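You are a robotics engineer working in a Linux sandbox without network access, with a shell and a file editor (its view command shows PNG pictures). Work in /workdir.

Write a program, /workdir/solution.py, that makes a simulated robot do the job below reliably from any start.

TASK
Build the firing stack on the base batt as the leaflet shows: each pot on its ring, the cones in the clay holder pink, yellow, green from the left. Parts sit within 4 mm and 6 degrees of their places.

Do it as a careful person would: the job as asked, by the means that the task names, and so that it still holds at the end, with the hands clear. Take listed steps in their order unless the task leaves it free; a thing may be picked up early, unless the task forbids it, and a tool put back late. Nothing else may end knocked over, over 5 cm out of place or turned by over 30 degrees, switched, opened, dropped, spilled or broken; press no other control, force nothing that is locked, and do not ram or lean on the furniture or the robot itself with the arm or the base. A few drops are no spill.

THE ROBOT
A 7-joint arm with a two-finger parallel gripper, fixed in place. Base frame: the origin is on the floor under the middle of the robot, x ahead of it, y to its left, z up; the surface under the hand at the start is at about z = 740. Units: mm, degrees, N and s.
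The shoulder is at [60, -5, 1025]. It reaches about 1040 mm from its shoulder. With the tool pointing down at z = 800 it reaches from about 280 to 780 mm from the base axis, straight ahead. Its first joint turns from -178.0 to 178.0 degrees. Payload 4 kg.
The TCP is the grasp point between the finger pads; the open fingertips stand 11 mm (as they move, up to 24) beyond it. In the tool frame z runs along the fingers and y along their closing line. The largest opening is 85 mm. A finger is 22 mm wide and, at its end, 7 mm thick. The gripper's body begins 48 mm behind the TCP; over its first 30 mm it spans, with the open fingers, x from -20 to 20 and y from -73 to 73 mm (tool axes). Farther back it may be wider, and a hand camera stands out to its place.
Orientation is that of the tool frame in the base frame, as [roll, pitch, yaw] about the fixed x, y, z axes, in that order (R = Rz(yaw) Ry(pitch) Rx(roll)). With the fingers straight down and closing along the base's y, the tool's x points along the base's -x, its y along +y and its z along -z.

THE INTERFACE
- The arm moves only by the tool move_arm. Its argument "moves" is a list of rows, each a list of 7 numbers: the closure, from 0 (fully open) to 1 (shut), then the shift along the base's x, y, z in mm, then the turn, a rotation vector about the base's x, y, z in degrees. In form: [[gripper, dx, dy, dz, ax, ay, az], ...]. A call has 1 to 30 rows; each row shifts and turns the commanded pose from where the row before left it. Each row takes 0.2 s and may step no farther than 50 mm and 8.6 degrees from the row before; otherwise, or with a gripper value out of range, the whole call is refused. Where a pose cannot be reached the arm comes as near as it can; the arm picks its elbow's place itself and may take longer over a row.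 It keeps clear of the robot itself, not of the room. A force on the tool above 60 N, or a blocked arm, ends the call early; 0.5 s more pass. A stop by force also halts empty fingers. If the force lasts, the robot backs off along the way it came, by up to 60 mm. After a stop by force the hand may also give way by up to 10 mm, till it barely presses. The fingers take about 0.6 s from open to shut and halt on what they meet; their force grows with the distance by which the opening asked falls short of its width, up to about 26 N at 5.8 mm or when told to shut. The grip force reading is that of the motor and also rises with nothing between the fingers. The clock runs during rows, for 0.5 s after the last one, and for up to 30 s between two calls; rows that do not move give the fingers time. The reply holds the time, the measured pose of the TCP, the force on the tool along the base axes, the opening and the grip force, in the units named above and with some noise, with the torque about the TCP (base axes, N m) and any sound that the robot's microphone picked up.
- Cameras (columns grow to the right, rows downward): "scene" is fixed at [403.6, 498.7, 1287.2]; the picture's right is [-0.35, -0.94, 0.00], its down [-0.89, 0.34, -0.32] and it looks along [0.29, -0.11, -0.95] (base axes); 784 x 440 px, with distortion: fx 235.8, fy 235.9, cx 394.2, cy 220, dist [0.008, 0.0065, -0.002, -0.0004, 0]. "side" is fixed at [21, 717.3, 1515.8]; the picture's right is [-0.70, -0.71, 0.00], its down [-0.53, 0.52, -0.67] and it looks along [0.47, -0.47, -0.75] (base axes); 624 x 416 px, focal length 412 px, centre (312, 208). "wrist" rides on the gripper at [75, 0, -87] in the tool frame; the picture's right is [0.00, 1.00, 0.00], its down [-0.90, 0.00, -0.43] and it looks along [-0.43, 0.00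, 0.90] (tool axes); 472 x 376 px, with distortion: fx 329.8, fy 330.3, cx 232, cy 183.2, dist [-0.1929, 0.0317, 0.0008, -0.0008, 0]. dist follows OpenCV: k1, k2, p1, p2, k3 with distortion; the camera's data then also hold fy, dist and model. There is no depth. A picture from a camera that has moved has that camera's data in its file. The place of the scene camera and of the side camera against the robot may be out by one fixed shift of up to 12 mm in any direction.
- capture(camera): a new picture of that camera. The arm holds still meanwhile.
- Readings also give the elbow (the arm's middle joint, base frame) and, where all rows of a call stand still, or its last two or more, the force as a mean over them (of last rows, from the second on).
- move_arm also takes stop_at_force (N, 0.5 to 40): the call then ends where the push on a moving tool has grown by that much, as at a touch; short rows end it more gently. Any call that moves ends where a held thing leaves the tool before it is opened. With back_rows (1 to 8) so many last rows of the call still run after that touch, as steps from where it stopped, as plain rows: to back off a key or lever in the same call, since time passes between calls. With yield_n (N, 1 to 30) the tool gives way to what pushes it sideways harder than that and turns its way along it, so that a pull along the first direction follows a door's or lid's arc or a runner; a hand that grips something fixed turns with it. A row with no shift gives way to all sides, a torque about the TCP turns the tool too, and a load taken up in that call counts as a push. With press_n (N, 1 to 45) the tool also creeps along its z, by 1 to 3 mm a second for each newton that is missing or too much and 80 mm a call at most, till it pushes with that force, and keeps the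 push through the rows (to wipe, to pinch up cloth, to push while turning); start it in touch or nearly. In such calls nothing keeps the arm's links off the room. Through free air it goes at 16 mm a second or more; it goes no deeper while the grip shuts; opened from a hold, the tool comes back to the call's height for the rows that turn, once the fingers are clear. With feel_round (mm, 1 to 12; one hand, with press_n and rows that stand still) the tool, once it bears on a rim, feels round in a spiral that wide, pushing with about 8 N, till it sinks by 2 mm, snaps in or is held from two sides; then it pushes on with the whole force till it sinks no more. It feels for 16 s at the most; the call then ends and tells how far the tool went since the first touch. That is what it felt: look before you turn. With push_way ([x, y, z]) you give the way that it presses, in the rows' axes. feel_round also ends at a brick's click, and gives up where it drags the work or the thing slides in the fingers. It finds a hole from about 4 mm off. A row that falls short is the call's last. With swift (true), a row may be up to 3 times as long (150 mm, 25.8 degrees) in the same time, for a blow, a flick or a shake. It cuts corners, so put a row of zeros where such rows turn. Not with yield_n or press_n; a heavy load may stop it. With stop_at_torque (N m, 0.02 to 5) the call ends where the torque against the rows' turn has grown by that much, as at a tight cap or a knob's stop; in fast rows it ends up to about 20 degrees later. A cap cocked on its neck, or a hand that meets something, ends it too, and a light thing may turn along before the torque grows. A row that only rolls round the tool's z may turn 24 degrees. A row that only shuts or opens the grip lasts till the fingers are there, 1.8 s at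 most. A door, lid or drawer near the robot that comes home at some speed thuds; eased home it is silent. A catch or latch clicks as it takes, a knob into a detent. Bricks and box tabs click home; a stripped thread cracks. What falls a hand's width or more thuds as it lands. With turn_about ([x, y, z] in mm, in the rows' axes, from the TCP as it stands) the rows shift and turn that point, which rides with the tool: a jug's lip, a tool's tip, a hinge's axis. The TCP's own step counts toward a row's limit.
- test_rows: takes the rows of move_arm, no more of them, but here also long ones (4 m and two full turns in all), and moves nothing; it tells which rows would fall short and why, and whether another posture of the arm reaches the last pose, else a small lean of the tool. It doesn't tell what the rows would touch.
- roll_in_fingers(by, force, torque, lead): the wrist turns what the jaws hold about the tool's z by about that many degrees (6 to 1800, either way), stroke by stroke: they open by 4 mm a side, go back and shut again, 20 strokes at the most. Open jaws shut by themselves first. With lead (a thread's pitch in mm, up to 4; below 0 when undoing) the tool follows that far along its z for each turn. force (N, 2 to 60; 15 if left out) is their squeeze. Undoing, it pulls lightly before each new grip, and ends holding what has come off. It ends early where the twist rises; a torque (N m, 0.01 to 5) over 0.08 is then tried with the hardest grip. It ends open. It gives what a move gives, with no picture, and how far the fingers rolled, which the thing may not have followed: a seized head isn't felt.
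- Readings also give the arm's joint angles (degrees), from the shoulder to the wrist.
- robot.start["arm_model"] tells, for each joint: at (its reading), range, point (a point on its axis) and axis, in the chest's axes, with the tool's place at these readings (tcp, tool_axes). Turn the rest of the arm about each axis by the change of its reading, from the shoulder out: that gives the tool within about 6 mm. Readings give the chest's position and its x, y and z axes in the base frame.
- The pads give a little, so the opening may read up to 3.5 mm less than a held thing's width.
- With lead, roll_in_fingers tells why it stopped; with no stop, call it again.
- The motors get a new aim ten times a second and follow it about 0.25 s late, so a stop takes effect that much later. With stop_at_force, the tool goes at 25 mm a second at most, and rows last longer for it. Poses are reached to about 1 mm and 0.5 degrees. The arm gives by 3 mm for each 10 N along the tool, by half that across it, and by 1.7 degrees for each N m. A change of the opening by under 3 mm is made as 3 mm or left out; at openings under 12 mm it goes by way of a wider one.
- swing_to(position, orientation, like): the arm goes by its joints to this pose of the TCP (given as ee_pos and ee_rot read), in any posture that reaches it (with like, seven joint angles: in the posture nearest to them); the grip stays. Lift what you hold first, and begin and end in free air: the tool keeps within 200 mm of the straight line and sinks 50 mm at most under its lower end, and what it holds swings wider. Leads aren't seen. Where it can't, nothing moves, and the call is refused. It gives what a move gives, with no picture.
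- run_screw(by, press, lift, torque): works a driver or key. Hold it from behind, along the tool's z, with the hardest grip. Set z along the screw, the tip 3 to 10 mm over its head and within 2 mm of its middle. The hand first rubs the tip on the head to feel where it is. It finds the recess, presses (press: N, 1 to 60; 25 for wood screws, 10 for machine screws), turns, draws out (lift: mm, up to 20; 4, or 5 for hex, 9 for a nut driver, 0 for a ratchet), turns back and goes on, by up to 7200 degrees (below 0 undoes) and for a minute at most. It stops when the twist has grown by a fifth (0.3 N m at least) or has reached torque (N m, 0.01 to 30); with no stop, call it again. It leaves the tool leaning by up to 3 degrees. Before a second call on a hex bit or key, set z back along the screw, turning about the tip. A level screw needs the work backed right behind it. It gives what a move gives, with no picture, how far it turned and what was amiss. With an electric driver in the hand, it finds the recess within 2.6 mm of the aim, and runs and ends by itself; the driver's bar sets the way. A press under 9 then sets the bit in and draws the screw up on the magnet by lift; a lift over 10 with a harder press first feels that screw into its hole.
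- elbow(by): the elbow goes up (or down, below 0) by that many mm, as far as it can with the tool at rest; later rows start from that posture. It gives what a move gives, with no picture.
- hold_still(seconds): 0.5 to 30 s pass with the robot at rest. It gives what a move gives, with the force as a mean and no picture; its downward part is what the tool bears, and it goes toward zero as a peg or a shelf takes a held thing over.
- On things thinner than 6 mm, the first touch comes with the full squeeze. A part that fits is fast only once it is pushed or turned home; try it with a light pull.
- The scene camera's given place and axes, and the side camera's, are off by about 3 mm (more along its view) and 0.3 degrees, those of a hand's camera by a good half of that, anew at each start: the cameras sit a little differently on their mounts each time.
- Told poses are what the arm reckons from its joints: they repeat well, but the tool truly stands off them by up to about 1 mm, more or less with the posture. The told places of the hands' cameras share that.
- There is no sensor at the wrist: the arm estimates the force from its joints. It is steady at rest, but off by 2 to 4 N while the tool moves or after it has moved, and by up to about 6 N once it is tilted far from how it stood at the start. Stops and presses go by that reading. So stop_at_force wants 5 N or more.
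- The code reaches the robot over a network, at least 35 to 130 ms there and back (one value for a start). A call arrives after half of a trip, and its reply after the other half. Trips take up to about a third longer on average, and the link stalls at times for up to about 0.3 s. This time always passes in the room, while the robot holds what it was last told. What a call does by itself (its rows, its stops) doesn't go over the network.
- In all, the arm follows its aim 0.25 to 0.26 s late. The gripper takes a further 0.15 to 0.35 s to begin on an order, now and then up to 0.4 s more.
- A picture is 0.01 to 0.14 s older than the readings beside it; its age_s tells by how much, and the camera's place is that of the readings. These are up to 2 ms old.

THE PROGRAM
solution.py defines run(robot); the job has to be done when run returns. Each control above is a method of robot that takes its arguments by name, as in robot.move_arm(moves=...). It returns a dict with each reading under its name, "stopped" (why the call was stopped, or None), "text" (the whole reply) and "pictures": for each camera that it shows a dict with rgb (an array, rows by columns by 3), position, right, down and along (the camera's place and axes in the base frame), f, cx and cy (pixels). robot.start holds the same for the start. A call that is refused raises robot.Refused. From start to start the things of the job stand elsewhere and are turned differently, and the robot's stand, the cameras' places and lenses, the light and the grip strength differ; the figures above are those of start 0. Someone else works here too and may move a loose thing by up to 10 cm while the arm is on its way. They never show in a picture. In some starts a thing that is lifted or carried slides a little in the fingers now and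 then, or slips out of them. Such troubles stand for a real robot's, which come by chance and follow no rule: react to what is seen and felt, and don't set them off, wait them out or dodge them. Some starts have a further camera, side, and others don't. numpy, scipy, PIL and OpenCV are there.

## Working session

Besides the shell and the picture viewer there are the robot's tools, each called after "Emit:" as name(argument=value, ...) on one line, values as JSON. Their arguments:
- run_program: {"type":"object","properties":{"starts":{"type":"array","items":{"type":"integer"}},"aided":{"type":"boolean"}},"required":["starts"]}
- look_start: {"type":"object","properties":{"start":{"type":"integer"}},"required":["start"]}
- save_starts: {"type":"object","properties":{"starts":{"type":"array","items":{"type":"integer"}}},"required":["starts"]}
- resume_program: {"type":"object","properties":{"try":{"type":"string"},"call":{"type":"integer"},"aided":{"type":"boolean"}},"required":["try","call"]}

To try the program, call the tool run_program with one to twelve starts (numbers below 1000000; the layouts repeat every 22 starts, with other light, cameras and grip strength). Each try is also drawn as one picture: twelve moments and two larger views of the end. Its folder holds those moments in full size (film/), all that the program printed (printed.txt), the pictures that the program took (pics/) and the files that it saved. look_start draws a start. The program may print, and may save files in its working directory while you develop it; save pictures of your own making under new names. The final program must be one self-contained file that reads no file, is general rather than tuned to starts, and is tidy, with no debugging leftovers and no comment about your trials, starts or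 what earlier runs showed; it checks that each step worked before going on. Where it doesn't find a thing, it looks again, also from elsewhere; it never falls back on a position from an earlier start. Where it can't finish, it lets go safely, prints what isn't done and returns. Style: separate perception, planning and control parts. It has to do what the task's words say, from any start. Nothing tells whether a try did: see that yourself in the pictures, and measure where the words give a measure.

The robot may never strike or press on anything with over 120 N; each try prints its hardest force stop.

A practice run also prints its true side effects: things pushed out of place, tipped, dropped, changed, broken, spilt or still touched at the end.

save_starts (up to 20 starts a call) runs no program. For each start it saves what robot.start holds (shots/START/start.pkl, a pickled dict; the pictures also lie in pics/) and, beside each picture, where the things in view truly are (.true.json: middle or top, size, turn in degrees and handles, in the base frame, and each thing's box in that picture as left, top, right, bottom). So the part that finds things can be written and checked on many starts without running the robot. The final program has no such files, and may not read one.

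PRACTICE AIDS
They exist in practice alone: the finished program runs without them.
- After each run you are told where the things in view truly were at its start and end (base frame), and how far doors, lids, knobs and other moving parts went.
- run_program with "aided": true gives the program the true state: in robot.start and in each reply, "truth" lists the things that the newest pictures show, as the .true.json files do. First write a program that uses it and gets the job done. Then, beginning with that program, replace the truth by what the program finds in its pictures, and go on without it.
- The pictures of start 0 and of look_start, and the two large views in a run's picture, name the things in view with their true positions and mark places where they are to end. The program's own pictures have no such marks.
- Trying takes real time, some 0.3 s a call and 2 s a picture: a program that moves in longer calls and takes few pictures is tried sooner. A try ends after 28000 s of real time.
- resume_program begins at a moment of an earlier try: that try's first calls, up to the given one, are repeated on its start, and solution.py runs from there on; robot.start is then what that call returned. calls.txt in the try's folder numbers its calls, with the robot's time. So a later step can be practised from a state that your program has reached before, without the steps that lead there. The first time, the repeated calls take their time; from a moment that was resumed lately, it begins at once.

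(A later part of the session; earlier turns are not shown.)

```bash
cd /workdir && cat src/a_geometry.py src/b_hand.py src/b_parts.py
```

```text
"""Builds the firing stack on the base batt, part by part, as the leaflet shows.

Every part has a small solid model. Perception fits these models to the hand camera's pictures,
planning picks grasps and paths that the arm reaches without touching anything, and control
carries each part over, feels it home and looks whether it sits right. Units: mm, degrees, N.
"""
import collections
import contextlib
import functools
import itertools
from dataclasses import dataclass, replace

import cv2
import numpy as np
from scipy.spatial.transform import Rotation

# ======================================================================================
# Geometry
# ======================================================================================

UP = np.array([0.0, 0.0, 1.0])


def pose(position=(0, 0, 0), turn=(0, 0, 0)):
    """A 4x4 transform from a position and a rotation vector."""
    matrix = np.eye(4)
    matrix[:3, :3] = cv2.Rodrigues(np.radians(np.array(turn, float)))[0]
    matrix[:3, 3] = position
    return matrix


def upright(x, y, z, yaw=0.0):
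    return pose((x, y, z), (0, 0, yaw))


def inverse(matrix):
    return np.linalg.inv(matrix)


def apply(matrix, points):
    return np.asarray(points, float) @ matrix[:3, :3].T + matrix[:3, 3]


def shifted(matrix, shift):
    result = matrix.copy()
    result[:3, 3] += shift
    return result


def turned(matrix, pivot, turn):
    return pose(pivot, turn) @ pose(-pivot) @ matrix


def turn_of(matrix):
    return Rotation.from_matrix(matrix[:3, :3]).as_rotvec(degrees=True)


def between(start, end, fraction):
    result = pose(turn=turn_of(end @ inverse(start)) * fraction) @ start
    result[:3, 3] = start[:3, 3] + (end[:3, 3] - start[:3, 3]) * fraction
    return result


def yaw_of(matrix):
    return np.degrees(np.arctan2(matrix[1, 0], matrix[0, 0]))


def angle_between(a, b):
    return np.degrees(np.arccos(np.clip(np.dot(a, b), -1, 1)))


def tilt_of(matrix):
    return angle_between(matrix[:3, 2], UP)


def wrap(angle, period=360.0):
    return (angle + period / 2) % period - period / 2


def unit(vectors):
    return vectors / np.maximum(np.linalg.norm(vectors, axis=-1, keepdims=True), 1e-9)


def heading(yaw):
    return np.array([np.cos(np.radians(yaw)), np.sin(np.radians(yaw)), 0.0])


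def rectangle(width, depth, chamfer=0.0):
    x, y, c = width / 2, depth / 2, chamfer
    if not c:
        return np.array([(x, -y), (x, y), (-x, y), (-x, -y)], float)
    return np.array([(x, c - y), (x, y - c), (x - c, y), (c - x, y),
                     (-x, y - c), (-x, c - y), (c - x, -y), (x - c, -y)], float)


TRIANGLE = np.array([heading(a)[:2] for a in (90, 210, 330)]) / np.sqrt(3)  # side 1, tip to +y


def edge_samples(points, tangents, first, second, painted=False):
    """Rows of: point, direction, the normals of the two faces that meet there, painted flag."""
    count = len(points)
    columns = [np.broadcast_to(c, (count, 3)) for c in (points, tangents, first, second)]
    return np.column_stack(columns + [np.full(count, float(painted))])


class Loft:
    """A convex outline (a unit circle if None) that is scaled along z by (z, scale) levels."""

    def __init__(self, levels, outline=None, at=(0, 0), spacing=2.5):
        self.z, self.scale = np.array(levels, float).T
        self.outline, self.at, self.spacing = outline, np.array([*at, 0.0]), spacing
        self.slopes = np.diff(self.scale) / np.maximum(np.diff(self.z), 1e-6)
        if outline is not None:
            self.sides = np.roll(outline, -1, 0) - outline
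            self.normals = unit(self.sides[:, ::-1] * (1, -1))
            self.offsets = (self.normals * outline).sum(1)

    def gap(self, points):
        """Roughly the distance of each point from the solid; below zero inside."""
        local = points - self.at
        z = local[..., 2]
        scale = np.interp(z, self.z, self.scale)
        if self.outline is None:
            side = np.hypot(local[..., 0], local[..., 1]) - scale
        else:
            side = (local[..., :2] @ self.normals.T - scale[..., None] * self.offsets).max(-1)
        end = np.maximum(self.z[0] - z, z - self.z[-1])
        return np.where((side > 0) & (end > 0), np.hypot(side, end), np.maximum(side, end))

    def ring(self, level):
        """Points round one level, their outward directions and their unscaled offsets."""
        scale = self.scale[level]
        if self.outline is None:
            count = max(16, int(2 * np.pi * scale / self.spacing))
            outward = np.array([heading(a)[:2] for a in np.arange(count) * 360 / count])
            flat, offsets = outward * scale, np.ones(count)
        else:
            counts = np.round(np.linalg.norm(self.sides, axis=1) * scale / self.spacing).astype(int)
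            side = np.repeat(np.arange(len(counts)), counts)
            along = np.concatenate([(np.arange(n) + 0.5) / max(n, 1) for n in counts])
            flat = (self.outline[side] + self.sides[side] * along[:, None]) * scale
            outward, offsets = self.normals[side], self.offsets[side]
        points = np.column_stack([flat, np.full(len(flat), self.z[level])]) + self.at
        return points, np.column_stack([outward, np.zeros(len(flat))]), offsets

    def wall(self, band, outward, offsets):
        """Normals of the wall between two levels, or of an end face."""
        if band < 0 or band >= len(self.slopes):
            return -UP if band < 0 else UP
        return unit(outward - np.multiply.outer(offsets, UP) * self.slopes[band])

    def heights(self, band):
        count = int(round((self.z[band + 1] - self.z[band]) / self.spacing))
        return self.z[band] + (np.arange(count) + 0.5) / max(count, 1) * np.diff(self.z)[band]

    def edges(self):
        """Samples along each level's rim and along the corners that run between the levels."""
        found = []
        for level in range(len(self.z)):
            points, outward, offsets = self.ring(level)
            found.append(edge_samples(points, np.cross(UP, outward), self.wall(level - 1, outward, offsets),
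                                      self.wall(level, outward, offsets)))
        if self.outline is not None:
            normals = np.column_stack([self.normals, np.zeros(len(self.normals))])
            for band, corner in itertools.product(range(len(self.slopes)), range(len(normals))):
                walls = self.wall(band, normals, self.offsets)
                found.append(self.rib(band, self.outline[corner], walls[corner - 1], walls[corner]))
        return np.vstack(found)

    def rib(self, band, direction, first, second):
        z = self.heights(band)
        points = np.column_stack([np.outer(np.interp(z, self.z, self.scale), direction), z]) + self.at
        return edge_samples(points, unit(np.append(direction * self.slopes[band], 1.0)), first, second)

    def limbs(self, eye):
        """Where the line of sight grazes a round wall."""
        found = [np.zeros((0, 13))]
        if self.outline is not None:
            return found[0]
        local = eye - self.at
        for band, slope in enumerate(self.slopes):
            cosine = (self.scale[band] + slope * (local[2] - self.z[band])) / (np.hypot(*local[:2]) + 1e-9)
            if abs(cosine) < 0.98:
                for sign in (1, -1):
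                    outward = heading(np.degrees(np.arctan2(local[1], local[0]) + sign * np.arccos(cosine)))
                    normal, sight = self.wall(band, outward, 1.0), 0.2 * unit(local)
                    found.append(self.rib(band, outward[:2], normal + sight, normal - sight))
        return np.vstack(found)

    def mouth(self, painted=False):
        """The top rim, as the edge of a hollow or as a painted line."""
        points, outward, _ = self.ring(-1)
        return edge_samples(points, np.cross(UP, outward), UP, UP if painted else -outward, painted)


class Shape:
    """Solids less hollows, with painted lines; the origin is the middle of the underside."""

    def __init__(self, solids, hollows=(), lines=()):
        self.solids, self.hollows = solids, hollows
        self.fixed = np.vstack([s.edges() for s in solids] + [h.mouth() for h in hollows]
                               + [line.mouth(painted=True) for line in lines])
        self.surface = np.vstack([s.edges()[:, :3] for s in solids])
        self.box = np.array([self.surface.min(0), self.surface.max(0)])
        self.height = self.box[1, 2]
        self.radius = np.linalg.norm(self.surface[:, :2], axis=1).max()
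        self.middle = self.height / 2 * UP
        self.bound = np.hypot(self.radius, self.height / 2)

    def gap(self, points):
        gap = np.min([s.gap(points) for s in self.solids], axis=0)
        for hollow in self.hollows:
            depth = np.minimum(points[..., 2], (hollow.z[0] + hollow.z[-1]) / 2)
            gap = np.maximum(gap, -hollow.gap(np.concatenate([points[..., :2], depth[..., None]], -1)))
        return gap

    def core(self):
        """A few hundred points that fill the solid evenly."""
        points = np.random.default_rng(0).uniform(*self.box, (900, 3))
        return points[self.gap(points) < 0]

    def hides(self, points, eye):
        """Which of the points (in the shape's frame) this shape hides from the eye."""
        sight = unit(eye - points)
        bounds = (self.box[:, None] - points) / np.where(np.abs(sight) < 1e-9, 1e-9, sight)
        enter, leave = np.maximum(bounds.min(0).max(1), 1.0), bounds.max(0).min(1)
        hidden = enter < leave
        if hidden.any():
            steps = np.linspace(enter[hidden], leave[hidden], int((leave - enter).max() / 2.5) + 3).T
            rays = points[hidden, None] + sight[hidden, None] * steps[..., None]
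            hidden[hidden] = (self.gap(rays) < -0.3).any(1)
        return hidden

    def outline(self, eye):
        """The edge samples that show from the eye."""
        samples = np.vstack([self.fixed] + [s.limbs(eye) for s in self.solids])
        sight = unit(eye - samples[:, :3])
        first, second = ((samples[:, i:i + 3] * sight).sum(1) > 0 for i in (6, 9))
        sharp = (samples[:, 6:9] * samples[:, 9:12]).sum(1) < 0.6
        shows = (first != second) | (first & (sharp | (samples[:, 12] > 0)))
        shows &= np.abs((samples[:, 3:6] * sight).sum(1)) < 0.97
        samples = samples[shows]
        return samples[~self.hides(samples[:, :3], eye)]

# ======================================================================================
# Models: the hand
# ======================================================================================

FULL_OPENING = 85.0
CAMERA_MOUNT = pose((75, 0, -87), (0, -25.5, 0)) @ pose(turn=(0, 0, 90))


def finger_reach(opening):
    """How far the fingertips stand beyond the TCP; they swing on 57 mm links."""
    return 24.5 - 57.15 + np.sqrt(57.15 ** 2 - ((opening - 12) / 2) ** 2)


def bar(start, end, half_thickness, half_width, spacing):
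    """Surface points of a box that runs between two (y, z) places of the tool frame."""
    start, end = np.array([0, *start], float), np.array([0, *end], float)
    half_axes = np.array([(half_width, 0, 0), np.cross((half_thickness, 0, 0), unit(end - start)), (end - start) / 2])
    ticks = [np.linspace(-1, 1, int(np.ceil(2 * np.linalg.norm(axis) / spacing)) + 1) for axis in half_axes]
    grid = np.stack(np.meshgrid(*ticks), -1).reshape(-1, 3)
    return (start + end) / 2 + grid[np.abs(grid).max(1) == 1] @ half_axes


@functools.lru_cache(maxsize=None)
def finger_links(opening):
    """The convex pieces of both fingers as point clouds; the two pads come first."""
    y, z = opening / 2, finger_reach(opening)
    pieces = [bar((y + 3.6, z), (y + 3.6, z - 38), 3.6, 11, 4),
              bar((y + 8, z - 8), (y + 15, z - 48), 6, 8, 5),
              bar((y + 9, z - 43), (11, -86), 7, 19.5, 8),
              bar((y + 2, z - 46), (y + 33, z - 51), 8, 13.5, 8),
              bar((y + 26, z - 48), (61, -96), 8, 13.5, 8)]
    return [piece * (1, side, 1) for piece in pieces for side in (1, -1)]


HAND_BODY = np.vstack([bar((0, -76), (0, -200), 42, 38, 14),
                       bar((0, -78), (0, -124), 17, 21, 10) + (80, 0, 0),
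                       bar((0, -78), (0, -126), 20, 11, 10) - (49, 0, 0),
                       bar((0, -165), (0, -205), 45, 25, 15) + (66, 0, 0)])
# ======================================================================================
# Models: the parts and the leaflet's steps
# ======================================================================================

TABLE_HEIGHT = 740.0
PEGS = [(-83, -57), (83, -57), (0, 58)]
RINGS = [(-66.2, 24.2), (66.2, 24.2)]
HOLDER_PLACE = (0, -49.2)
SOCKETS = [(-30, -3.1), (0, -3.1), (30, -3.1)]


@dataclass(eq=False)
class Kind:
    """What a sort of part looks like and where it is gripped."""
    name: str
    shape: Shape
    tint: tuple               # log red over green and green over blue, against the table
    brightness: tuple         # range of log brightness, against the table
    period: int = 0           # the turn after which it looks the same; 0 for round things
    raised: float = 0.0       # how high its stand holds it over the table
    grip_width: float = 0.0
    grip_heights: tuple = ()  # where the fingertips may be, best first
    grip_yaws: tuple = tuple(range(0, 360, 15))
    grip_rolls: tuple = (0,)  # sideways leans, for a part that cannot be gripped from just any side
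    tips: tuple = ()          # the tilts in which it can lie once it has fallen over

    def resting(self, tilt):
        """Its pose when it rests on a level top with this tilt, with its middle over the origin."""
        tipped = pose(turn=(tilt, 0, 0)) @ pose(-self.shape.middle)
        return shifted(tipped, -apply(tipped, self.shape.surface)[:, 2].min() * UP)

    def twins(self, place):
        """The poses in which it fills the same place."""
        return [place @ upright(0, 0, 0, turn) for turn in range(0, 360, self.period or 15)]

    def nearest_twin(self, place, actual):
        turn = yaw_of(inverse(place) @ actual)
        return place @ upright(0, 0, 0, turn - wrap(turn, self.period) if self.period else turn)


@dataclass(eq=False)
class Part:
    kind: Kind
    pose: np.ndarray

    @property
    def middle(self):
        return apply(self.pose, self.kind.shape.middle)

    @property
    def weight(self):
        """Its centre of mass."""
        return apply(self.pose, self.kind.shape.core.mean(0))

    @property
    def surface(self):
        return apply(self.pose, self.kind.shape.surface)

    @property
    def fallen(self):
        return bool(self.kind.tips) and tilt_of(self.pose) > 45

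    def gap(self, points):
        return self.kind.shape.gap(apply(inverse(self.pose), points))


def agrees(kind, actual, place, shift, turn, height=4.0):
    """Whether a part's pose is within these limits of a place."""
    place = kind.nearest_twin(place, actual)
    offset = actual[:3, 3] - place[:3, 3]
    return (np.linalg.norm(offset[:2]) < shift and abs(offset[2]) < height
            and np.linalg.norm(turn_of(inverse(place) @ actual)) < turn)


def pot(levels, bore, floor=5):
    return Shape([Loft(levels)], [Loft([(floor, bore), (levels[-1][0], bore)])])


def prop(length):
    peg = Loft([(length, 6.5), (length + 14, 6.5), (length + 16, 4.7)], spacing=1.5)
    return Shape([Loft([(0, 13.5), (length, 13.5)], spacing=2), peg])


def slab(width, depth, height, at=(0, 0), chamfer=0.0, floor=0.0):
    return Loft([(floor, 1), (height, 1)], rectangle(width, depth, chamfer), at, spacing=3)


def rings(height):
    return [Loft([(0, 28), (height, 28)], at=at) for at in RINGS]


BATT_SHAPE = Shape([slab(200, 150, 16)] + [Loft([(16, 6), (22.5, 6), (24, 4.5)], at=at) for at in PEGS],
                   lines=rings(17.2) + [slab(101, 37, 17.2, HOLDER_PLACE)])
SHELF_SHAPE = Shape([slab(200, 150, 8)], [Loft([(-1, 8.2), (8, 8.2)], at=at, spacing=1.5) for at in PEGS]
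                    + [slab(24, 48, 8, (x, 0), chamfer=2, floor=-1) for x in (-22, 22)], rings(9.2))
STAND_SHAPE = Shape([slab(16, 120, 18, (x, 1)) for x in (-60, 60)] + [slab(104, 16, 18, (0, -47))])
HOLDER_SHAPE = Shape([slab(96, 32, 14)], [Loft([(5, 22.1), (14, 22.1)], TRIANGLE, at, 1.5) for at in SOCKETS])
RACK_SHAPE = Shape([slab(124, 44, 12)], [Loft([(-1, 12), (12, 12)], at=(x, 0)) for x in (-40, 0, 40)])
CONE_SHAPE = Shape([Loft([(0, 18.6), (9.6, 19.5), (58, 7.85)], TRIANGLE, spacing=1.5)])
DISH_SHAPE = Shape([Loft([(0, 26.5), (2, 28), (11, 28)])], [Loft([(5, 22), (9, 22)]), Loft([(9, 22), (11, 24)])])
LID_SHAPE = Shape([Loft([(0, 18.5), (2, 20), (7, 20)]), Loft([(7, 27), (10, 27)]),
                   Loft([(10, 7), (24, 9), (27, 7)], spacing=1.5)])
JAR_SHAPE = pot([(0, 22), (4.5, 26), (42, 26)], 22)
VASE_SHAPE = pot([(0, 18), (12.3, 25), (42, 25), (54.7, 13.5), (66, 15)], 10.9)
BOWL_SHAPE = pot([(0, 16), (6, 17.5), (14.4, 26), (36, 28)], 24.1, floor=8)
CUP_SHAPE = pot([(0, 17.6), (5, 21), (38.7, 23)], 18.9)

DARK, MIDDLING, LIGHT = (-1.1, -0.2), (-1.0, 0.05), (-0.15, 0.6)
BATT = Kind("batt", BATT_SHAPE, (-0.05, -0.08), LIGHT, period=360)
RACK = Kind("cone rack", RACK_SHAPE, (0.13, 0.15), MIDDLING, period=180)
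STAND = Kind("shelf stand", STAND_SHAPE, (0.13, 0.15), MIDDLING, period=360)
SHELF = Kind("shelf", SHELF_SHAPE, (-0.05, -0.08), LIGHT, period=360, raised=18,
             grip_width=20, grip_heights=(-3, 2.5), grip_yaws=(90, 270))
HOLDER = Kind("cone holder", HOLDER_SHAPE, (0.43, 0.1), MIDDLING, period=360,
              grip_width=32, grip_heights=(3,), grip_yaws=(0, 180), grip_rolls=(0, 7, -7, 13, -13))
CONES = [Kind(name + " cone", CONE_SHAPE, tint, MIDDLING, period=120,
              grip_width=17, grip_heights=(22, 30), grip_yaws=tuple(range(30, 360, 60)), tips=(94,))
         for name, tint in (("pink", (0.37, -0.25)), ("yellow", (0.06, 0.7)), ("green", (-0.53, 0.07)))]
JAR = Kind("jar", JAR_SHAPE, (-0.4, -0.4), MIDDLING, grip_width=52, grip_heights=(12, 22, 30), tips=(90, 180))
LID = Kind("lid", LID_SHAPE, (-0.54, -0.48), MIDDLING, grip_width=18, grip_heights=(13,))
VASE = Kind("vase", VASE_SHAPE, (-0.42, 0.02), MIDDLING, grip_width=50, grip_heights=(22, 30), tips=(90,))
BOWL = Kind("bowl", BOWL_SHAPE, (0.4, -0.02), MIDDLING, grip_width=56, grip_heights=(15, 22), tips=(85, 55, 180))
CUP = Kind("cup", CUP_SHAPE, (0.06, 0.42), MIDDLING, grip_width=46, grip_heights=(12, 20, 28), tips=(87, 180))
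DISH = Kind("dish", DISH_SHAPE, (-0.08, -0.15), LIGHT, grip_width=56, grip_heights=(3,))
TALL_PROP = Kind("tall prop", prop(78), (0.13, 0.05), DARK, grip_width=27, grip_heights=(50, 60), tips=(90,))
SHORT_PROP = Kind("short prop", prop(50), (-0.09, -0.17), DARK, grip_width=27, grip_heights=(24, 34), tips=(90,))

LOOSE_THINGS = [SHELF, SHELF, HOLDER, RACK, LID, JAR, VASE, BOWL, CUP, DISH,
                *[TALL_PROP] * 3, *[SHORT_PROP] * 3, *CONES]


@dataclass(eq=False)
class Step:
    """One part of the leaflet and its place in the frame of an earlier part."""
    name: str
    kind: Kind
    base: str
    place: tuple
    entry: float = 0.0   # how far it sinks onto a peg or into a socket
    follow: float = 0.5  # how much of its base's error it takes over
    leeway: float = 2.1  # how far off it may be set down at the first try

    @property
    def on_batt(self):
        """Its place in the batt's frame."""
        return sum((step.on_batt for step in STEPS if step.name == self.base), np.array(self.place, float))


CORNERS = ("left", "right", "back")
STEPS = [
    Step("holder", HOLDER, "batt", (*HOLDER_PLACE, 16), leeway=1.4),
    *[Step(kind.name, kind, "holder", (*socket, 5), 9, follow=1, leeway=2.5) for kind, socket in zip(CONES, SOCKETS)],
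    Step("jar", JAR, "batt", (*RINGS[0], 16)),
    Step("vase", VASE, "batt", (*RINGS[1], 16)),
    Step("lid", LID, "jar", (0, 0, 35), 7),
    *[Step(corner + " tall prop", TALL_PROP, "batt", (*peg, 16), 8) for corner, peg in zip(CORNERS, PEGS)],
    Step("lower shelf", SHELF, "batt", (0, 0, 94), 16),
    Step("dish", DISH, "lower shelf", (*RINGS[0], 8)),
    Step("cup", CUP, "lower shelf", (*RINGS[1], 8)),
    Step("bowl", BOWL, "dish", (0, 0, 5), 6),
    *[Step(corner + " short prop", SHORT_PROP, corner + " tall prop", (0, 0, 86), 8) for corner in CORNERS],
    Step("top shelf", SHELF, "batt", (0, 0, 152), 16),
]
```

```bash
cd /workdir && cat src/c_view.py src/c_xfit.py
```

```text
# ======================================================================================
# Perception: pictures
# ======================================================================================

PICTURE_SIZE = (560, 430)
PICTURE_MIDDLE = np.array(PICTURE_SIZE) / 2


def log_colours(rgb):
    """Brightness, red over green and green over blue, as logarithms."""
    mix = np.array([[1 / 3, 1 / 3, 1 / 3], [1, -1, 0], [0, 1, -1]], np.float32)
    return cv2.transform(np.log(np.maximum(rgb, 0) + 4), mix)


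def sample(image, pixels, method=cv2.INTER_LINEAR):
    return cv2.remap(image, pixels.astype(np.float32), None, method)


@dataclass
class Eye:
    """What is learnt about the hand camera: its place, focal length and colour cast."""
    mount: np.ndarray
    zoom: float = 1.0
    table_warmth: float = -np.inf


class View:
    """One picture of the hand camera, freed of lens distortion, and where it was taken."""

    def __init__(self, picture, tool, opening, eye):
        self.tool, self.eye, self.focal = tool, eye, picture["f"]
        told = np.array([[self.focal, 0, picture["cx"] - 0.5], [0, picture.get("fy", self.focal), picture["cy"] - 0.5],
                         [0, 0, 1]])
        distortion = np.array(picture.get("dist", np.zeros(5)), float)
        ideal = np.array([[self.focal, 0, PICTURE_MIDDLE[0]], [0, self.focal, PICTURE_MIDDLE[1]], [0, 0, 1]])
        source = cv2.initUndistortRectifyMap(told, distortion, None, ideal, PICTURE_SIZE, cv2.CV_32FC2)[0]
        smooth = cv2.GaussianBlur(picture["rgb"].astype(np.float32), (0, 0), 0.7)
        self.rgb = cv2.remap(smooth, source, None, cv2.INTER_CUBIC, borderMode=cv2.BORDER_REPLICATE)
        self.free = ((source > 2) & (source < np.array(smooth.shape[1::-1]) - 3)).all(-1).astype(np.float32)
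        for link in finger_links(round(opening)):
            hull = cv2.convexHull(self.pixels(apply(inverse(eye.mount), link)).round().astype(np.int32))
            cv2.fillConvexPoly(self.free, hull, 0)
            cv2.polylines(self.free, [hull], True, 0, 5)

    @property
    def camera(self):
        return self.tool @ self.eye.mount

    @property
    def lens(self):
        focal = self.focal * self.eye.zoom
        return np.array([[focal, 0, PICTURE_MIDDLE[0]], [0, focal, PICTURE_MIDDLE[1]], [0, 0, 1]])

    def pixels(self, points):
        """Where points of the camera's frame show."""
        return points[..., :2] / np.maximum(points[..., 2:], 1) * (self.focal * self.eye.zoom) + PICTURE_MIDDLE

    def project(self, points):
        return self.pixels(apply(inverse(self.camera), points))

    def shows(self, pixels):
        return sample(self.free, pixels.reshape(1, -1, 2), cv2.INTER_NEAREST).reshape(pixels.shape[:-1]) > 0

    def warmth(self):
        return cv2.blur(log_colours(self.rgb)[..., 1:].sum(-1), (5, 5)) * self.free

    @property
    def wood(self):
        """Which pixels have the colour of the table."""
        return np.abs(self.warmth - self.eye.table_warmth) < 0.12

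    def table_share(self, points):
        """How many of these points of the table's plane lie on the table."""
        return float(sample(self.wood.astype(np.float32), self.project(points)[None]).mean())

    def tones(self):
        """Log colours against those of the table, which takes out exposure and colour cast."""
        colours = log_colours(self.rgb)
        return colours - np.median(colours[self.wood if self.wood.any() else self.free > 0], axis=0)

    def slopes(self):
        """Products of the colour gradients, from which the contrast across any line follows."""
        smooth = cv2.GaussianBlur(self.rgb, (0, 0), 1.0)
        across, down = (cv2.Sobel(smooth, -1, *order, scale=0.25) for order in ((1, 0), (0, 1)))
        return np.dstack([(a * b).sum(-1) for a, b in ((across, across), (across, 2 * down), (down, down))])

    def likeness(self, kind):
        """How much each pixel has the colour of this kind of part, from 0 to 1."""
        brightness, first, second = cv2.split(self.tones)
        strength = np.hypot(*kind.tint)
        along = (first * kind.tint[0] + second * kind.tint[1]) / strength ** 2
        across = (first * kind.tint[1] - second * kind.tint[0]) / strength / (0.045 + 0.15 * strength)
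        low, high = kind.brightness
        return (np.interp(along, (0.25, 0.7, 1.6, 2.4), (0, 1, 1, 0)) * np.exp(-across ** 2 / 2)
                * np.interp(brightness, (low - 0.4, low, high, high + 0.15), (0, 1, 1, 0))).astype(np.float32)
# ======================================================================================
# Perception: fitting a model's edges to pictures
# ======================================================================================

class Trace:
    """The edges of a part that one view shows, with their places and normals in the picture."""

    def __init__(self, view, part, others=()):
        self.view, self.part = view, part
        eye = view.camera[:3, 3]
        samples = part.kind.shape.outline(apply(inverse(part.pose), eye))
        points = apply(part.pose, samples[:, :3])
        self.whole = len(samples)
        visible = view.shows(view.project(points)) if len(points) else np.zeros(0, bool)
        for other in others:
            if other is not part and visible.any():
                frame = inverse(other.pose)
                visible[visible] = ~other.kind.shape.hides(apply(frame, points[visible]), apply(frame, eye))
        samples, points = samples[visible], points[visible]
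        self.points, self.painted = samples[:, :3], samples[:, 12] > 0
        self.pixels = view.project(points)
        self.along = unit(view.project(points + 0.1 * samples[:, 3:6] @ part.pose[:3, :3].T) - self.pixels)
        self.normals = self.along[:, ::-1] * (1, -1)

    def __len__(self):
        return len(self.points)

    def contrasts(self, poses):
        """For each pose of the part, how much contrast lies across its edges in all."""
        pick = slice(None, None, len(self) // 200 + 1)
        frames = inverse(self.view.camera) @ poses
        pixels = self.view.pixels(self.points[pick] @ frames[:, :3, :3].transpose(0, 2, 1) + frames[:, None, :3, 3])
        u, v = self.normals[pick].T
        contrast = np.sqrt(np.abs((sample(self.view.slopes, pixels) * np.column_stack([u * u, u * v, v * v])).sum(-1)))
        return (contrast / (contrast + 20)).mean(1) * len(self)

    def match(self, reach):
        """Pairs each sample with the best edge of the picture within `reach` pixels across it."""
        offsets = np.arange(-reach - 2, reach + 2.01, 0.5)
        lines = self.pixels[:, None] + self.normals[:, None] * offsets[:, None]
        profile = sum(sample(self.view.rgb, lines + self.along[:, None] * k, cv2.INTER_CUBIC) for k in (-1, 0, 1)) / 3
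        grey = profile.mean(-1)
        step = np.linalg.norm(profile[:, 5:-3] - profile[:, 3:-5], axis=-1)
        line = np.maximum((grey[:, :-8] + grey[:, 8:]) / 2 - grey[:, 4:-4], 0)
        response = np.where(self.painted[:, None], line, step)
        before, here, after = response[:, :-2], response[:, 1:-1], response[:, 2:]
        peaks = here * ((here >= before) & (here > after))
        best = np.arange(len(self)), np.argmax(peaks * np.exp(-0.5 * (offsets[5:-5] / reach) ** 2), axis=1)
        bend = np.minimum(before[best] - 2 * here[best] + after[best], -1e-6)
        self.weights = np.clip((peaks[best] - 3) / 12, 0, 1)
        offset = offsets[5:-5][best[1]] + np.clip(0.25 * (before[best] - after[best]) / bend, -0.25, 0.25)
        self.targets = self.pixels + self.normals * offset[:, None]
        return self

    def tinted(self):
        """The share of the edges that have the part's colour on one side."""
        sides = self.pixels + self.normals * np.array([-3, -1.5, 1.5, 3])[:, None, None]
        return float(sample(self.view.likeness(self.part.kind), sides).max(0).mean())

    def misfit(self, in_camera):
        return ((self.view.pixels(apply(in_camera, self.points)) - self.targets) * self.normals).sum(1)


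def solve(misfit, weights, guess, spreads, reach):
    """One robust Gauss-Newton step for unknowns that are expected near zero, within their spreads."""
    errors = misfit(guess)
    slopes = np.column_stack([(misfit(guess + nudge) - errors) / 0.01 for nudge in np.eye(len(guess)) * 0.01])
    step, stiffness = np.zeros(len(guess)), 1 / spreads ** 2
    for tolerance in reach * np.array([1.0, 0.6, 0.4, 0.3, 0.3]):
        trust = weights / (1 + ((errors + slopes @ step) / tolerance) ** 2) ** 2
        normal = slopes.T @ (slopes * trust[:, None]) + np.diag(stiffness)
        step = -np.linalg.solve(normal, slopes.T @ (trust * errors) + stiffness * guess)
    return guess + step, errors + slopes @ step


def support_of(weights, errors):
    """The share of a model's edges that lie on edges of the pictures."""
    return float(np.mean(weights * np.exp(-errors ** 2)))


def moved(part_pose, middle, change):
    """The pose after a shift and a turn about the part's middle, both along the base's axes."""
    return shifted(turned(part_pose, middle, change[3:]), change[:3])


def traces_of(part, views, others):
    return [trace for trace in (Trace(view, part, others) for view in views) if len(trace) > 10]


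def refine(group, views, others, spreads, reaches=(3, 2, 1.5)):
    """Fits parts that move as one to the views. Returns the share of their edges that the views confirm."""
    origins, middle = {part: part.pose for part in group}, group[0].middle
    change, support = np.zeros(6), 0.0
    for reach in reaches:
        traces = [trace.match(reach) for part in group for trace in traces_of(part, views, others)]
        if not traces:
            return 0.0
        cameras = [inverse(trace.view.camera) for trace in traces]
        weights = np.concatenate([trace.weights for trace in traces])

        def misfit(x):
            motion = moved(np.eye(4), middle, x)
            return np.concatenate([trace.misfit(camera @ motion @ origins[trace.part])
                                   for trace, camera in zip(traces, cameras)])

        change, errors = solve(misfit, weights, change, np.array(spreads, float), reach)
        support = support_of(weights, errors)
        for part in group:
            part.pose = moved(origins[part], middle, change)
    return support


def wide_reaches(shape):
    """Reaches that draw in a rough guess; a small part would lose its way with the widest."""
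    return [reach for reach in (20, 16, 12, 8, 6, 4, 3, 2, 1.5) if reach < 2 + shape.bound / 6]


def slide_search(part, views, others, reach, turns=(0,), axes=np.eye(3)[:2]):
    """Moves the part to the shift (along two axes) and turn at which its edges meet most contrast."""
    distance = min(np.linalg.norm(view.camera[:3, 3] - part.middle) for view in views)
    ticks = np.linspace(-reach, reach, 2 * int(np.ceil(reach / (distance / 250))) + 1)
    shifts = np.stack(np.meshgrid(ticks, ticks), -1).reshape(-1, 2) @ axes
    best = (0.0, part.pose)
    for turn in turns:
        probe = Part(part.kind, turned(part.pose, part.middle, np.cross(*axes) * turn))
        traces = traces_of(probe, views, [other for other in others if other is not part])
        if traces:
            poses = np.repeat(probe.pose[None], len(shifts), 0)
            poses[:, :3, 3] += shifts
            scores = sum(trace.contrasts(poses) for trace in traces) / (sum(map(len, traces)) + 10)
            best = max(best, (scores.max(), poses[scores.argmax()]), key=lambda entry: entry[0])
    part.pose = best[1]


def calibrate(plate, views, eye):
    """Fits a plate and the camera's true place and focal length to views from several sides. Returns the support."""
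    origin = upright(*plate.pose[:2, 3], TABLE_HEIGHT + plate.kind.raised, yaw_of(plate.pose))
    middle = apply(origin, plate.kind.shape.middle)
    spreads = np.array([10, 10, 0.8, 0.05, 0.05, 10, 2, 2, 3, 0.3, 0.3, 0.3, 0.6] + [0.35, 0.35, 0.2] * len(views))
    change = np.zeros(len(spreads))

    def adopt(x):
        plate.pose = moved(origin, middle, x[:6])
        eye.mount, eye.zoom = CAMERA_MOUNT @ pose(x[6:9], x[9:12]), 1 + x[12] / 100

    def misfit(x):
        adopt(x)
        sway = dict(zip(views, x[13:].reshape(-1, 3)))
        return np.concatenate([trace.misfit(inverse(trace.view.camera) @ shifted(plate.pose, sway[trace.view]))
                               for trace in traces])

    adopt(change)
    for reach in wide_reaches(plate.kind.shape):
        traces = [trace.match(reach) for trace in traces_of(plate, views, ())]
        if not traces:
            return 0.0
        weights = np.concatenate([trace.weights for trace in traces])
        change, errors = solve(misfit, weights, change, spreads, reach)
        adopt(change)
    return support_of(weights, errors)
```

```bash
cd /workdir && cat src/c_yfind.py src/d_kinematics.py
```

```text
# ======================================================================================
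# Perception: finding and following parts
# ======================================================================================

# How far a fit may shift (x, y, z) and turn (about x, y, z) a part, as standard deviations.
RESTING = (10, 10, 0.3, 0.1, 0.1, 10)
ASKEW = (10, 10, 6, 8, 8, 10)
SETTLED = (1.5, 1.5, 0.3, 0.05, 0.05, 1.5)
GRIPPED = (2, 2, 0.2, 0.7, 0.7, 5)
IN_HAND = (1, 1, 0.6, 1.5, 1.5, 3)
KNOCKED = (4, 4, 4, 6, 6, 6)
SET_DOWN = (3, 3, 1.5, 1, 1, 5)

# The share of a part's edges that a picture shows where the part is, and where it is not.
CERTAIN, CLEAR, CONFIRMED, GONE = 0.55, 0.45, 0.33, 0.22

# By a part's symmetry: the turn after which its patch of colour repeats, and the turns that its edges then decide.
SEARCH_TURNS = {0: (0, [0]), 120: (0, range(0, 120, 15)), 180: (180, [-3, 0, 3]),
                360: (180, [-3, 0, 3, 177, 180, 183]), "fallen": (180, range(0, 360, 6))}
LEANINGS = [np.zeros(3)] + [lean * heading(yaw) for lean in (15, 30, 45) for yaw in range(0, 360, 1800 // (lean + 25))]


def section(shape, attitude, height, ticks):
    """Which cells of a level grid lie inside the shape at this height."""
    cells = np.stack(np.meshgrid(ticks, ticks, [height]), -1)[:, :, 0]
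    return shape.gap(apply(inverse(attitude), cells)) < 0


class ColourMap:
    """Pictures laid over a level grid, to find where a colour fills a part's volume."""

    def __init__(self, views, table, middle, reach, cell):
        self.views, self.cell = views, cell
        self.corner, self.size = np.array(middle[:2]) - reach, int(2 * reach / cell)
        self.bare = self.depth(self.layer([view.wood for view in views], table) > 0.5)
        self.on_table = self.depth(self.depth(self.bare < 10) < 140) > 115

    def depth(self, cells):
        """How far inside the marked area each cell lies."""
        return np.minimum(cv2.distanceTransform(cells.astype(np.uint8), cv2.DIST_L2, 3), self.size) * self.cell

    def layer(self, images, height):
        """The mean, over each cell, of what the images show at this height."""
        total, count = np.zeros((2, self.size, self.size), np.float32)
        grid = np.array([[self.cell, 0, self.corner[0]], [0, self.cell, self.corner[1]], [0, 0, height], [0, 0, 1]])
        flags = cv2.INTER_LINEAR | cv2.WARP_INVERSE_MAP
        for view, image in zip(self.views, images):
            mapping = view.lens @ inverse(view.camera)[:3] @ grid
            total += cv2.warpPerspective(image * view.free, mapping, total.shape, flags=flags)
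            count += cv2.warpPerspective(view.free, mapping, total.shape, flags=flags)
        return total / (count + 0.01)

    def bare_spots(self, radius):
        """The middles of patches of bare table."""
        return self.corner + np.argwhere(self.bare[::10, ::10] > radius)[:, ::-1] * 10 * self.cell

    def candidates(self, kind, attitude, floor, period):
        """The likeliest poses, with their scores, of a part that rests in this attitude at this height."""
        shape = kind.shape
        surface = apply(attitude, shape.surface)
        half = int((np.linalg.norm(surface[:, :2], axis=1).max() + 12) / self.cell)
        ticks = np.arange(-half, half + 1) * self.cell
        heights = np.arange(surface[:, 2].max() - 0.5, surface[:, 2].min(), -2.0)
        areas = np.array([section(shape, attitude, height, ticks).sum() for height in heights])
        heights = heights[np.argmax(areas > 0.3 * areas.max())::9][:3]
        images = [view.likeness(kind) for view in self.views]
        layers = [self.layer(images, floor + height) for height in heights]
        yaws = np.arange(0, period, np.clip(500 / half / self.cell, 4, 30)) if period else np.zeros(1)
        best, best_yaw = np.zeros((2, self.size, self.size), np.float32)
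        for yaw in yaws:
            sections = [section(shape, upright(0, 0, 0, yaw) @ attitude, height, ticks) for height in heights]
            distance = self.depth(~sections[0])
            surround = (distance > 4) & (distance < 12)
            score = np.mean([cv2.filter2D(layer, -1, inside / np.float32(max(inside.sum(), 1)))
                             for layer, inside in zip(layers, sections)], axis=0)
            score -= cv2.filter2D(layers[0], -1, surround / np.float32(surround.sum()))
            best_yaw[score > best] = yaw
            best = np.maximum(best, score * self.on_table)
        while best.max() > 0.08:
            row, column = np.unravel_index(best.argmax(), best.shape)
            x, y = self.corner + np.array([column, row]) * self.cell
            yield float(best[row, column]), upright(x, y, floor, best_yaw[row, column]) @ attitude
            cv2.circle(best, (int(column), int(row)), int(max(0.7 * shape.radius, 16) / self.cell), 0, -1)


def best_views(views, part, count=4):
    """The views that show most of a part from nearest by."""
    points = part.surface[::7]
    worth = [view.shows(view.project(points)).mean() ** 2 / np.linalg.norm(view.camera[:3, 3] - part.middle)
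             for view in views]
    return [views[i] for i in np.argsort(worth)[::-1][:count] if worth[i] > 0.25 * max(worth)]


def overlap(part, other):
    """Whether a part would lie in another or in its stand, or would swallow it."""
    points = apply(part.pose, part.kind.shape.core)
    if other.kind.raised:
        points[:, 2] = np.maximum(points[:, 2], other.middle[2])
    swallowed = part.kind.shape.solids[0].gap(apply(inverse(part.pose) @ other.pose, other.kind.shape.core)) < 0
    return np.mean(other.gap(points) < 0) > 0.1 or swallowed.mean() > 0.5


class Scene:
    """The table, the parts that have been found on it, and where they are."""

    def __init__(self):
        self.eye = Eye(CAMERA_MOUNT)
        self.table = TABLE_HEIGHT
        self.parts = []
        self.spots = []  # where the table is bare, or will be once the parts are stacked

    def learn_table(self, view):
        """Takes the warmest colour that fills a good part of any view for that of the table."""
        self.eye.table_warmth = max(self.eye.table_warmth, float(np.percentile(view.warmth[view.free > 0], 80)))

    def colour_map(self, views, middle, reach=700):
        return ColourMap(views, self.table, middle, reach, 2.5 if reach > 400 else 2.0)

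    def lacking(self):
        kinds = list(LOOSE_THINGS)
        for part in self.parts:
            if part.kind in kinds:
                kinds.remove(part.kind)
        return kinds

    def forget(self, part):
        self.parts = [other for other in self.parts if other is not part]

    def has_room(self, part, ignored=None):
        if part.surface[:, 2].min() < self.table - 5:
            return False
        return not any(overlap(part, other) for other in self.parts if other is not ignored)

    def guesses(self, kind, colours, count, floor, tilt=0, plate=None):
        """Parts that may rest at this height and tilt, each with measures of how well colour and edges agree."""
        period, turns = SEARCH_TURNS["fallen" if tilt % 180 else kind.period]
        reach, found = 4 + kind.shape.radius / 15 + (6 if tilt else 0), []
        for colour, guess in colours.candidates(kind, kind.resting(tilt), floor, period):
            part = Part(kind, guess)
            borne = plate is None or plate.gap(np.append(part.middle[:2], floor)) < 13
            views = best_views(colours.views, part) if borne and self.has_room(part) else []
            if views:
                slide_search(part, views, self.parts, reach, turns)
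                found.append((colour, refine([part], views, self.parts, RESTING), part))
            if len(found) == count:
                break
        return found

    def plates(self, views):
        """What may be the batt, likeliest first."""
        colours = self.colour_map(views, np.mean([view.tool[:3, 3] for view in views], 0))
        guesses = sorted(self.guesses(BATT, colours, 6, self.table), key=lambda guess: -guess[0] * guess[1])
        return [part for _, _, part in guesses[:3]]

    def adopt_batt(self, plate, views):
        """Calibrates the camera on a plate. Returns the batt, unless a shelf explains the views better."""
        rivals = [Part(kind, plate.pose @ upright(0, 0, 0, turn)) for kind in (BATT, SHELF) for turn in (0, 180)]
        best = max(rivals, key=lambda rival: calibrate(rival, views, self.eye))
        if calibrate(best, views, self.eye) < CERTAIN:
            self.eye.mount, self.eye.zoom = CAMERA_MOUNT, 1.0
        elif best.kind is BATT:
            self.parts, self.table = [best], best.pose[2, 3]
            return best
        return None

    def discover(self, kinds, colours):
        """Adds one upright part for each of these kinds that the pictures show, and the stand under a shelf."""
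        for kind in dict.fromkeys(kinds):
            wanted = kinds.count(kind)
            guesses = self.guesses(kind, colours, wanted + 4, self.table + kind.raised)
            for colour, support, part in sorted(guesses, key=lambda guess: -guess[0] * guess[1]):
                if wanted and colour * support > 0.12 and self.has_room(part):
                    self.parts.append(part)
                    if kind is SHELF:
                        self.parts.append(Part(STAND, shifted(part.pose, -kind.raised * UP)))
                    wanted -= 1

    def floors(self, kind):
        """The heights at which a part may have come to rest, each with the plate that would have to bear it."""
        if kind is SHELF:
            top = max(part.surface[:, 2].max() for part in self.parts)
            return [(height, None) for height in np.arange(self.table, top + 1, kind.raised)]
        return [(self.table, None)] + [(plate.pose[2, 3] + plate.kind.shape.solids[0].z[-1], plate)
                                       for plate in self.parts if plate.kind in (BATT, SHELF, RACK, HOLDER)]

    def tipped_off(self, shelf, views):
        """Fits, with their supports, of a shelf that has tipped off the stack and leans against it."""
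        outward = shelf.middle - next(part for part in self.parts if part.kind is BATT).middle
        azimuth = np.degrees(np.arctan2(outward[1], outward[0]))
        for lean, swerve, out, aside in itertools.product((22, 44), (-30, 0, 30), (0, 35, 70), (-20, 20)):
            shift = out * heading(azimuth) + aside * heading(azimuth + 90)
            probe = Part(SHELF, turned(shelf.pose, shelf.middle, lean * heading(azimuth + swerve + 90)))
            probe.pose = shifted(probe.pose, shift + (self.table - probe.surface[:, 2].min()) * UP)
            slide_search(probe, views, self.parts, 14, (-8, 0, 8))
            yield refine([probe], views, self.parts, ASKEW, wide_reaches(SHELF_SHAPE)), probe

    def search(self, lost, colours):
        """Poses, best first, for a lost part that may stand, lie or lean anywhere."""
        kind, found = lost.kind, []
        for (floor, plate), tilt in itertools.product(self.floors(kind), (0, *kind.tips)):
            for colour, support, part in self.guesses(kind, colours, 2 if plate else 7, floor, tilt, plate):
                if colour * support > 0.05:
                    nearness = 1 / (1 + np.linalg.norm((part.middle - lost.middle)[:2]) / 400)
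                    found.append((np.sqrt(colour) * support * nearness, part))
        if kind is SHELF:
            views = best_views(colours.views, Part(kind, upright(*lost.middle[:2], self.table)), 3)
            found += [fit for fit in self.tipped_off(lost, views or colours.views) if fit[0] > CLEAR]
        distinct = []
        for _, part in sorted(found, key=lambda entry: -entry[0]):
            alike = [other.middle for other in distinct if other.fallen == part.fallen]
            if all(np.linalg.norm(part.middle - middle) > 0.4 * kind.shape.radius for middle in alike):
                distinct.append(part)
        return [part.pose for part in distinct]

    def track(self, part, views, spreads, reach=0.0, turns=(0,), axes=np.eye(3)[:2]):
        """Follows a part from where it was last known; it stays there unless the views confirm the fit."""
        others = [other for other in self.parts if other is not part]
        best = Part(part.kind, part.pose)
        support = refine([best], views, others, spreads)
        if reach:
            searched = Part(part.kind, part.pose)
            slide_search(searched, views, others, reach, turns, axes)
            rival = refine([searched], views, others, spreads)
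            if rival > support + 0.02:
                best, support = searched, rival
        if support > CONFIRMED:
            part.pose = best.pose
        return support

    def track_held(self, part, view, narrowing):
        """Follows a part in the fingers, where it may have slid down, swung about their closing line or twisted.

        A cone tapers, so it cannot have slid farther than the narrowing of the grip allows.
        """
        pads, line = apply(view.tool, (0, 0, finger_reach(30) - 5)), view.tool[:3, 1]
        down, origin, cone = unit(line * line[2] - UP), part.pose, part.kind in CONES
        slides = np.arange(0, np.clip(5 * narrowing + 0.5, 0.5, 7) if cone else 22, 1.5)
        ways = list(itertools.product(slides, range(-24, 25, 2)))
        oddness, others = 0.004 * np.abs(ways).sum(1), [other for other in self.parts if other is not part]
        best = (refine([part], [view], others, IN_HAND), part.pose)
        for twist in (0, 10, -10, 20, -20) if cone else (0,):
            part.pose = origin @ upright(0, 0, 0, twist)
            traces = traces_of(part, [view], others)
            if not traces or best[0] > 0.65:
                break
            poses = np.array([turned(shifted(part.pose, slide * down), pads, swing * line) for slide, swing in ways])
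            for way in np.argsort(oddness / 2 - traces[0].contrasts(poses) / len(traces[0]))[:4]:
                part.pose = poses[way]
                support = refine([part], [view], others, IN_HAND) - oddness[way] - 0.002 * abs(twist)
                best = max(best, (support, part.pose), key=lambda fit: fit[0])
        part.pose = best[1] if best[0] > CONFIRMED else origin
        if best[0] <= CONFIRMED and not cone:
            self.track(part, [view], KNOCKED, 14, range(-24, 25, 6), view.tool[:3, [2, 0]].T)
        return best[0]

    def examine(self, part, views):
        """Fits a part that may be turned otherwise than guessed, or lean. Returns the support."""
        others = [other for other in self.parts if other is not part]
        weight, starts = part.weight, [part.pose]
        if part.fallen or part.kind.period == 360:
            starts.append(turned(part.pose, weight, 180 * UP))
        if part.fallen and 180 in part.kind.tips:
            starts += [upright(*weight[:2], part.surface[:, 2].min()) @ part.kind.resting(tilt) for tilt in (0, 180)]
        turns = range(-45, 61, 15) if part.kind in CONES and not part.fallen else range(-10, 11, 5)
        best = (0.0, part.pose)
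        for lean, start in itertools.product(LEANINGS, starts):
            if lean.any() and best[0] > CERTAIN:
                break
            probe = Part(part.kind, turned(start, weight, lean))
            slide_search(probe, views, others, 14, turns if part.kind.period or part.fallen or lean.any() else (0,))
            fits = [] if lean.any() else [(refine([probe], views, others, RESTING), probe.pose)]
            support = refine([probe], views, others, ASKEW, wide_reaches(part.kind.shape))
            fits += [(support - (0.15 if lean.any() else 0.1), probe.pose)] if self.has_room(probe, part) else []
            best = max([best, *fits], key=lambda fit: fit[0])
        support, part.pose = best
        return support if self.has_colour(part, views) else 0.0

    def track_together(self, group, views):
        """Follows a part on the table and all that it bears. Returns False if the views show that they are gone."""
        foot = group[0].pose
        for part in group:
            part.pose = upright(*foot[:2, 3], self.table, yaw_of(foot)) @ inverse(foot) @ part.pose
        if sum(len(trace) for part in group for trace in traces_of(part, views, self.parts)) < 150:
            return True
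        before = [part.pose for part in group]
        support = refine(group, views, self.parts, SETTLED, (5, 3, 2, 1.5))
        if support < CONFIRMED:
            for part, earlier in zip(group, before):
                part.pose = earlier
        return support > GONE

    def has_colour(self, part, views):
        return any(trace.tinted() > 0.25 for trace in traces_of(part, views, self.parts))

    def plain_views(self, part, views, within=340):
        """The views that show nearly all of a part from near by."""
        near = [view for view in views if np.linalg.norm(part.middle - view.camera[:3, 3]) < within]
        return [trace.view for trace in traces_of(part, near, self.parts) if len(trace) > max(30, 0.7 * trace.whole)]

    def is_gone(self, part, view):
        """Whether the view should show the part plainly, and does not."""
        return bool(self.plain_views(part, [view])) and self.track(part, [view], RESTING, 4) < GONE

    def drop_toppled(self, views):
        """Forgets the parts on the table that these wide views show to be knocked away. Returns them."""
        shown = {part: self.plain_views(part, views, 450) for part in self.parts
                 if part.kind.tips and part.surface[:, 2].min() < self.table + 5}
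        toppled = [part for part, plain in shown.items() if plain and self.track(part, plain, RESTING, 4) < CONFIRMED]
        self.parts = [part for part in self.parts if part not in toppled]
        return toppled
# ======================================================================================
# Planning: the arm
# ======================================================================================

TOOL_DOWN = np.diag([-1.0, 1.0, -1.0, 1.0])
UPPER_ARM, FOREARM, WRIST_TO_TCP = 420.8, 314.4, 309.0


def tool_pose(position, yaw, lean=0.0):
    """The fingers point down, the camera looks toward `yaw`; a lean raises the camera's side."""
    return upright(*position, yaw) @ pose(turn=(0, lean, 0)) @ TOOL_DOWN


class Kinematics:
    """What the arm reaches with its elbow up, and paths that swing round its shoulder."""

    def __init__(self, start):
        foot, shoulder = start["arm_model"]["point"][:2]
        self.shoulder = np.array(start["chest position"]) + (foot[0], foot[1], shoulder[2])

    def polar(self, tool):
        """Azimuth, radius, height, spin (0..360, 180 in the wrist's middle) and lean of a pose."""
        offset = tool[:3, 3] - self.shoulder
        azimuth = np.degrees(np.arctan2(offset[1], offset[0]))
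        local = upright(0, 0, 0, -azimuth) @ tool @ TOOL_DOWN
        lean = unit(np.cross(UP, local[:3, 2])) * tilt_of(local)
        spin = yaw_of(pose(turn=-lean) @ local) % 360
        return np.array([azimuth, np.hypot(*offset[:2]), tool[2, 3], spin, *lean[:2]])

    def from_polar(self, azimuth, radius, height, spin, lean_x=0.0, lean_y=0.0):
        base = upright(*self.shoulder[:2], 0, azimuth)
        return base @ pose((radius, 0, height), (lean_x, lean_y, 0)) @ tool_pose((0, 0, 0), spin)

    def posture(self, tool):
        """The distance from shoulder to wrist, the wrist's bend and its roll."""
        along = tool[:3, 2]
        wrist = tool[:3, 3] - WRIST_TO_TCP * along - self.shoulder
        span = np.linalg.norm(wrist)
        cosine = (span ** 2 + FOREARM ** 2 - UPPER_ARM ** 2) / (2 * span * FOREARM)
        slope = np.arcsin(wrist[2] / span) - np.arccos(np.clip(cosine, -1, 1))
        outward = unit(wrist * (1, 1, 0))
        forearm = outward * np.cos(slope) + UP * np.sin(slope)
        hinge = unit(np.cross(along, forearm))
        bend = angle_between(forearm, along) * np.sign(np.dot(hinge, np.cross(outward, UP)))
        return span, bend, np.degrees(np.arctan2(-hinge @ tool[:3, 0], hinge @ tool[:3, 1]))

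    def strain(self, tool):
        """Zero for an easy pose, about one near the arm's limits, infinite beyond them."""
        span, bend, roll = self.posture(tool)
        spin = self.polar(tool)[3] - 180
        if not 290 < span < 722 or not 8 < bend < 112 or max(abs(roll), abs(spin)) > 158:
            return np.inf
        beyond = ((span - 680) / 40, (330 - span) / 40, (28 - bend) / 15, (max(abs(roll), abs(spin)) - 110) / 35)
        return float(np.sum(np.maximum(beyond, 0) ** 2))

    def drawn_in(self, tool):
        """The pose, drawn toward the shoulder until the arm reaches it."""
        outward = unit((tool[:3, 3] - self.shoulder) * (1, 1, 0))
        for _ in range(60):
            if self.posture(tool)[0] < 722:
                break
            tool = shifted(tool, -4 * outward)
        return tool

    def swing(self, start, end, spin=None):
        """Poses from start to end round the shoulder; `spin` tells how far the wrist is wound."""
        first, last = self.polar(start), self.polar(end)
        if spin is not None:
            first[3] = spin + wrap(first[3] - spin)
        return [self.from_polar(*(first + (last - first) * k)) for k in np.linspace(0, 1, 25)]
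```

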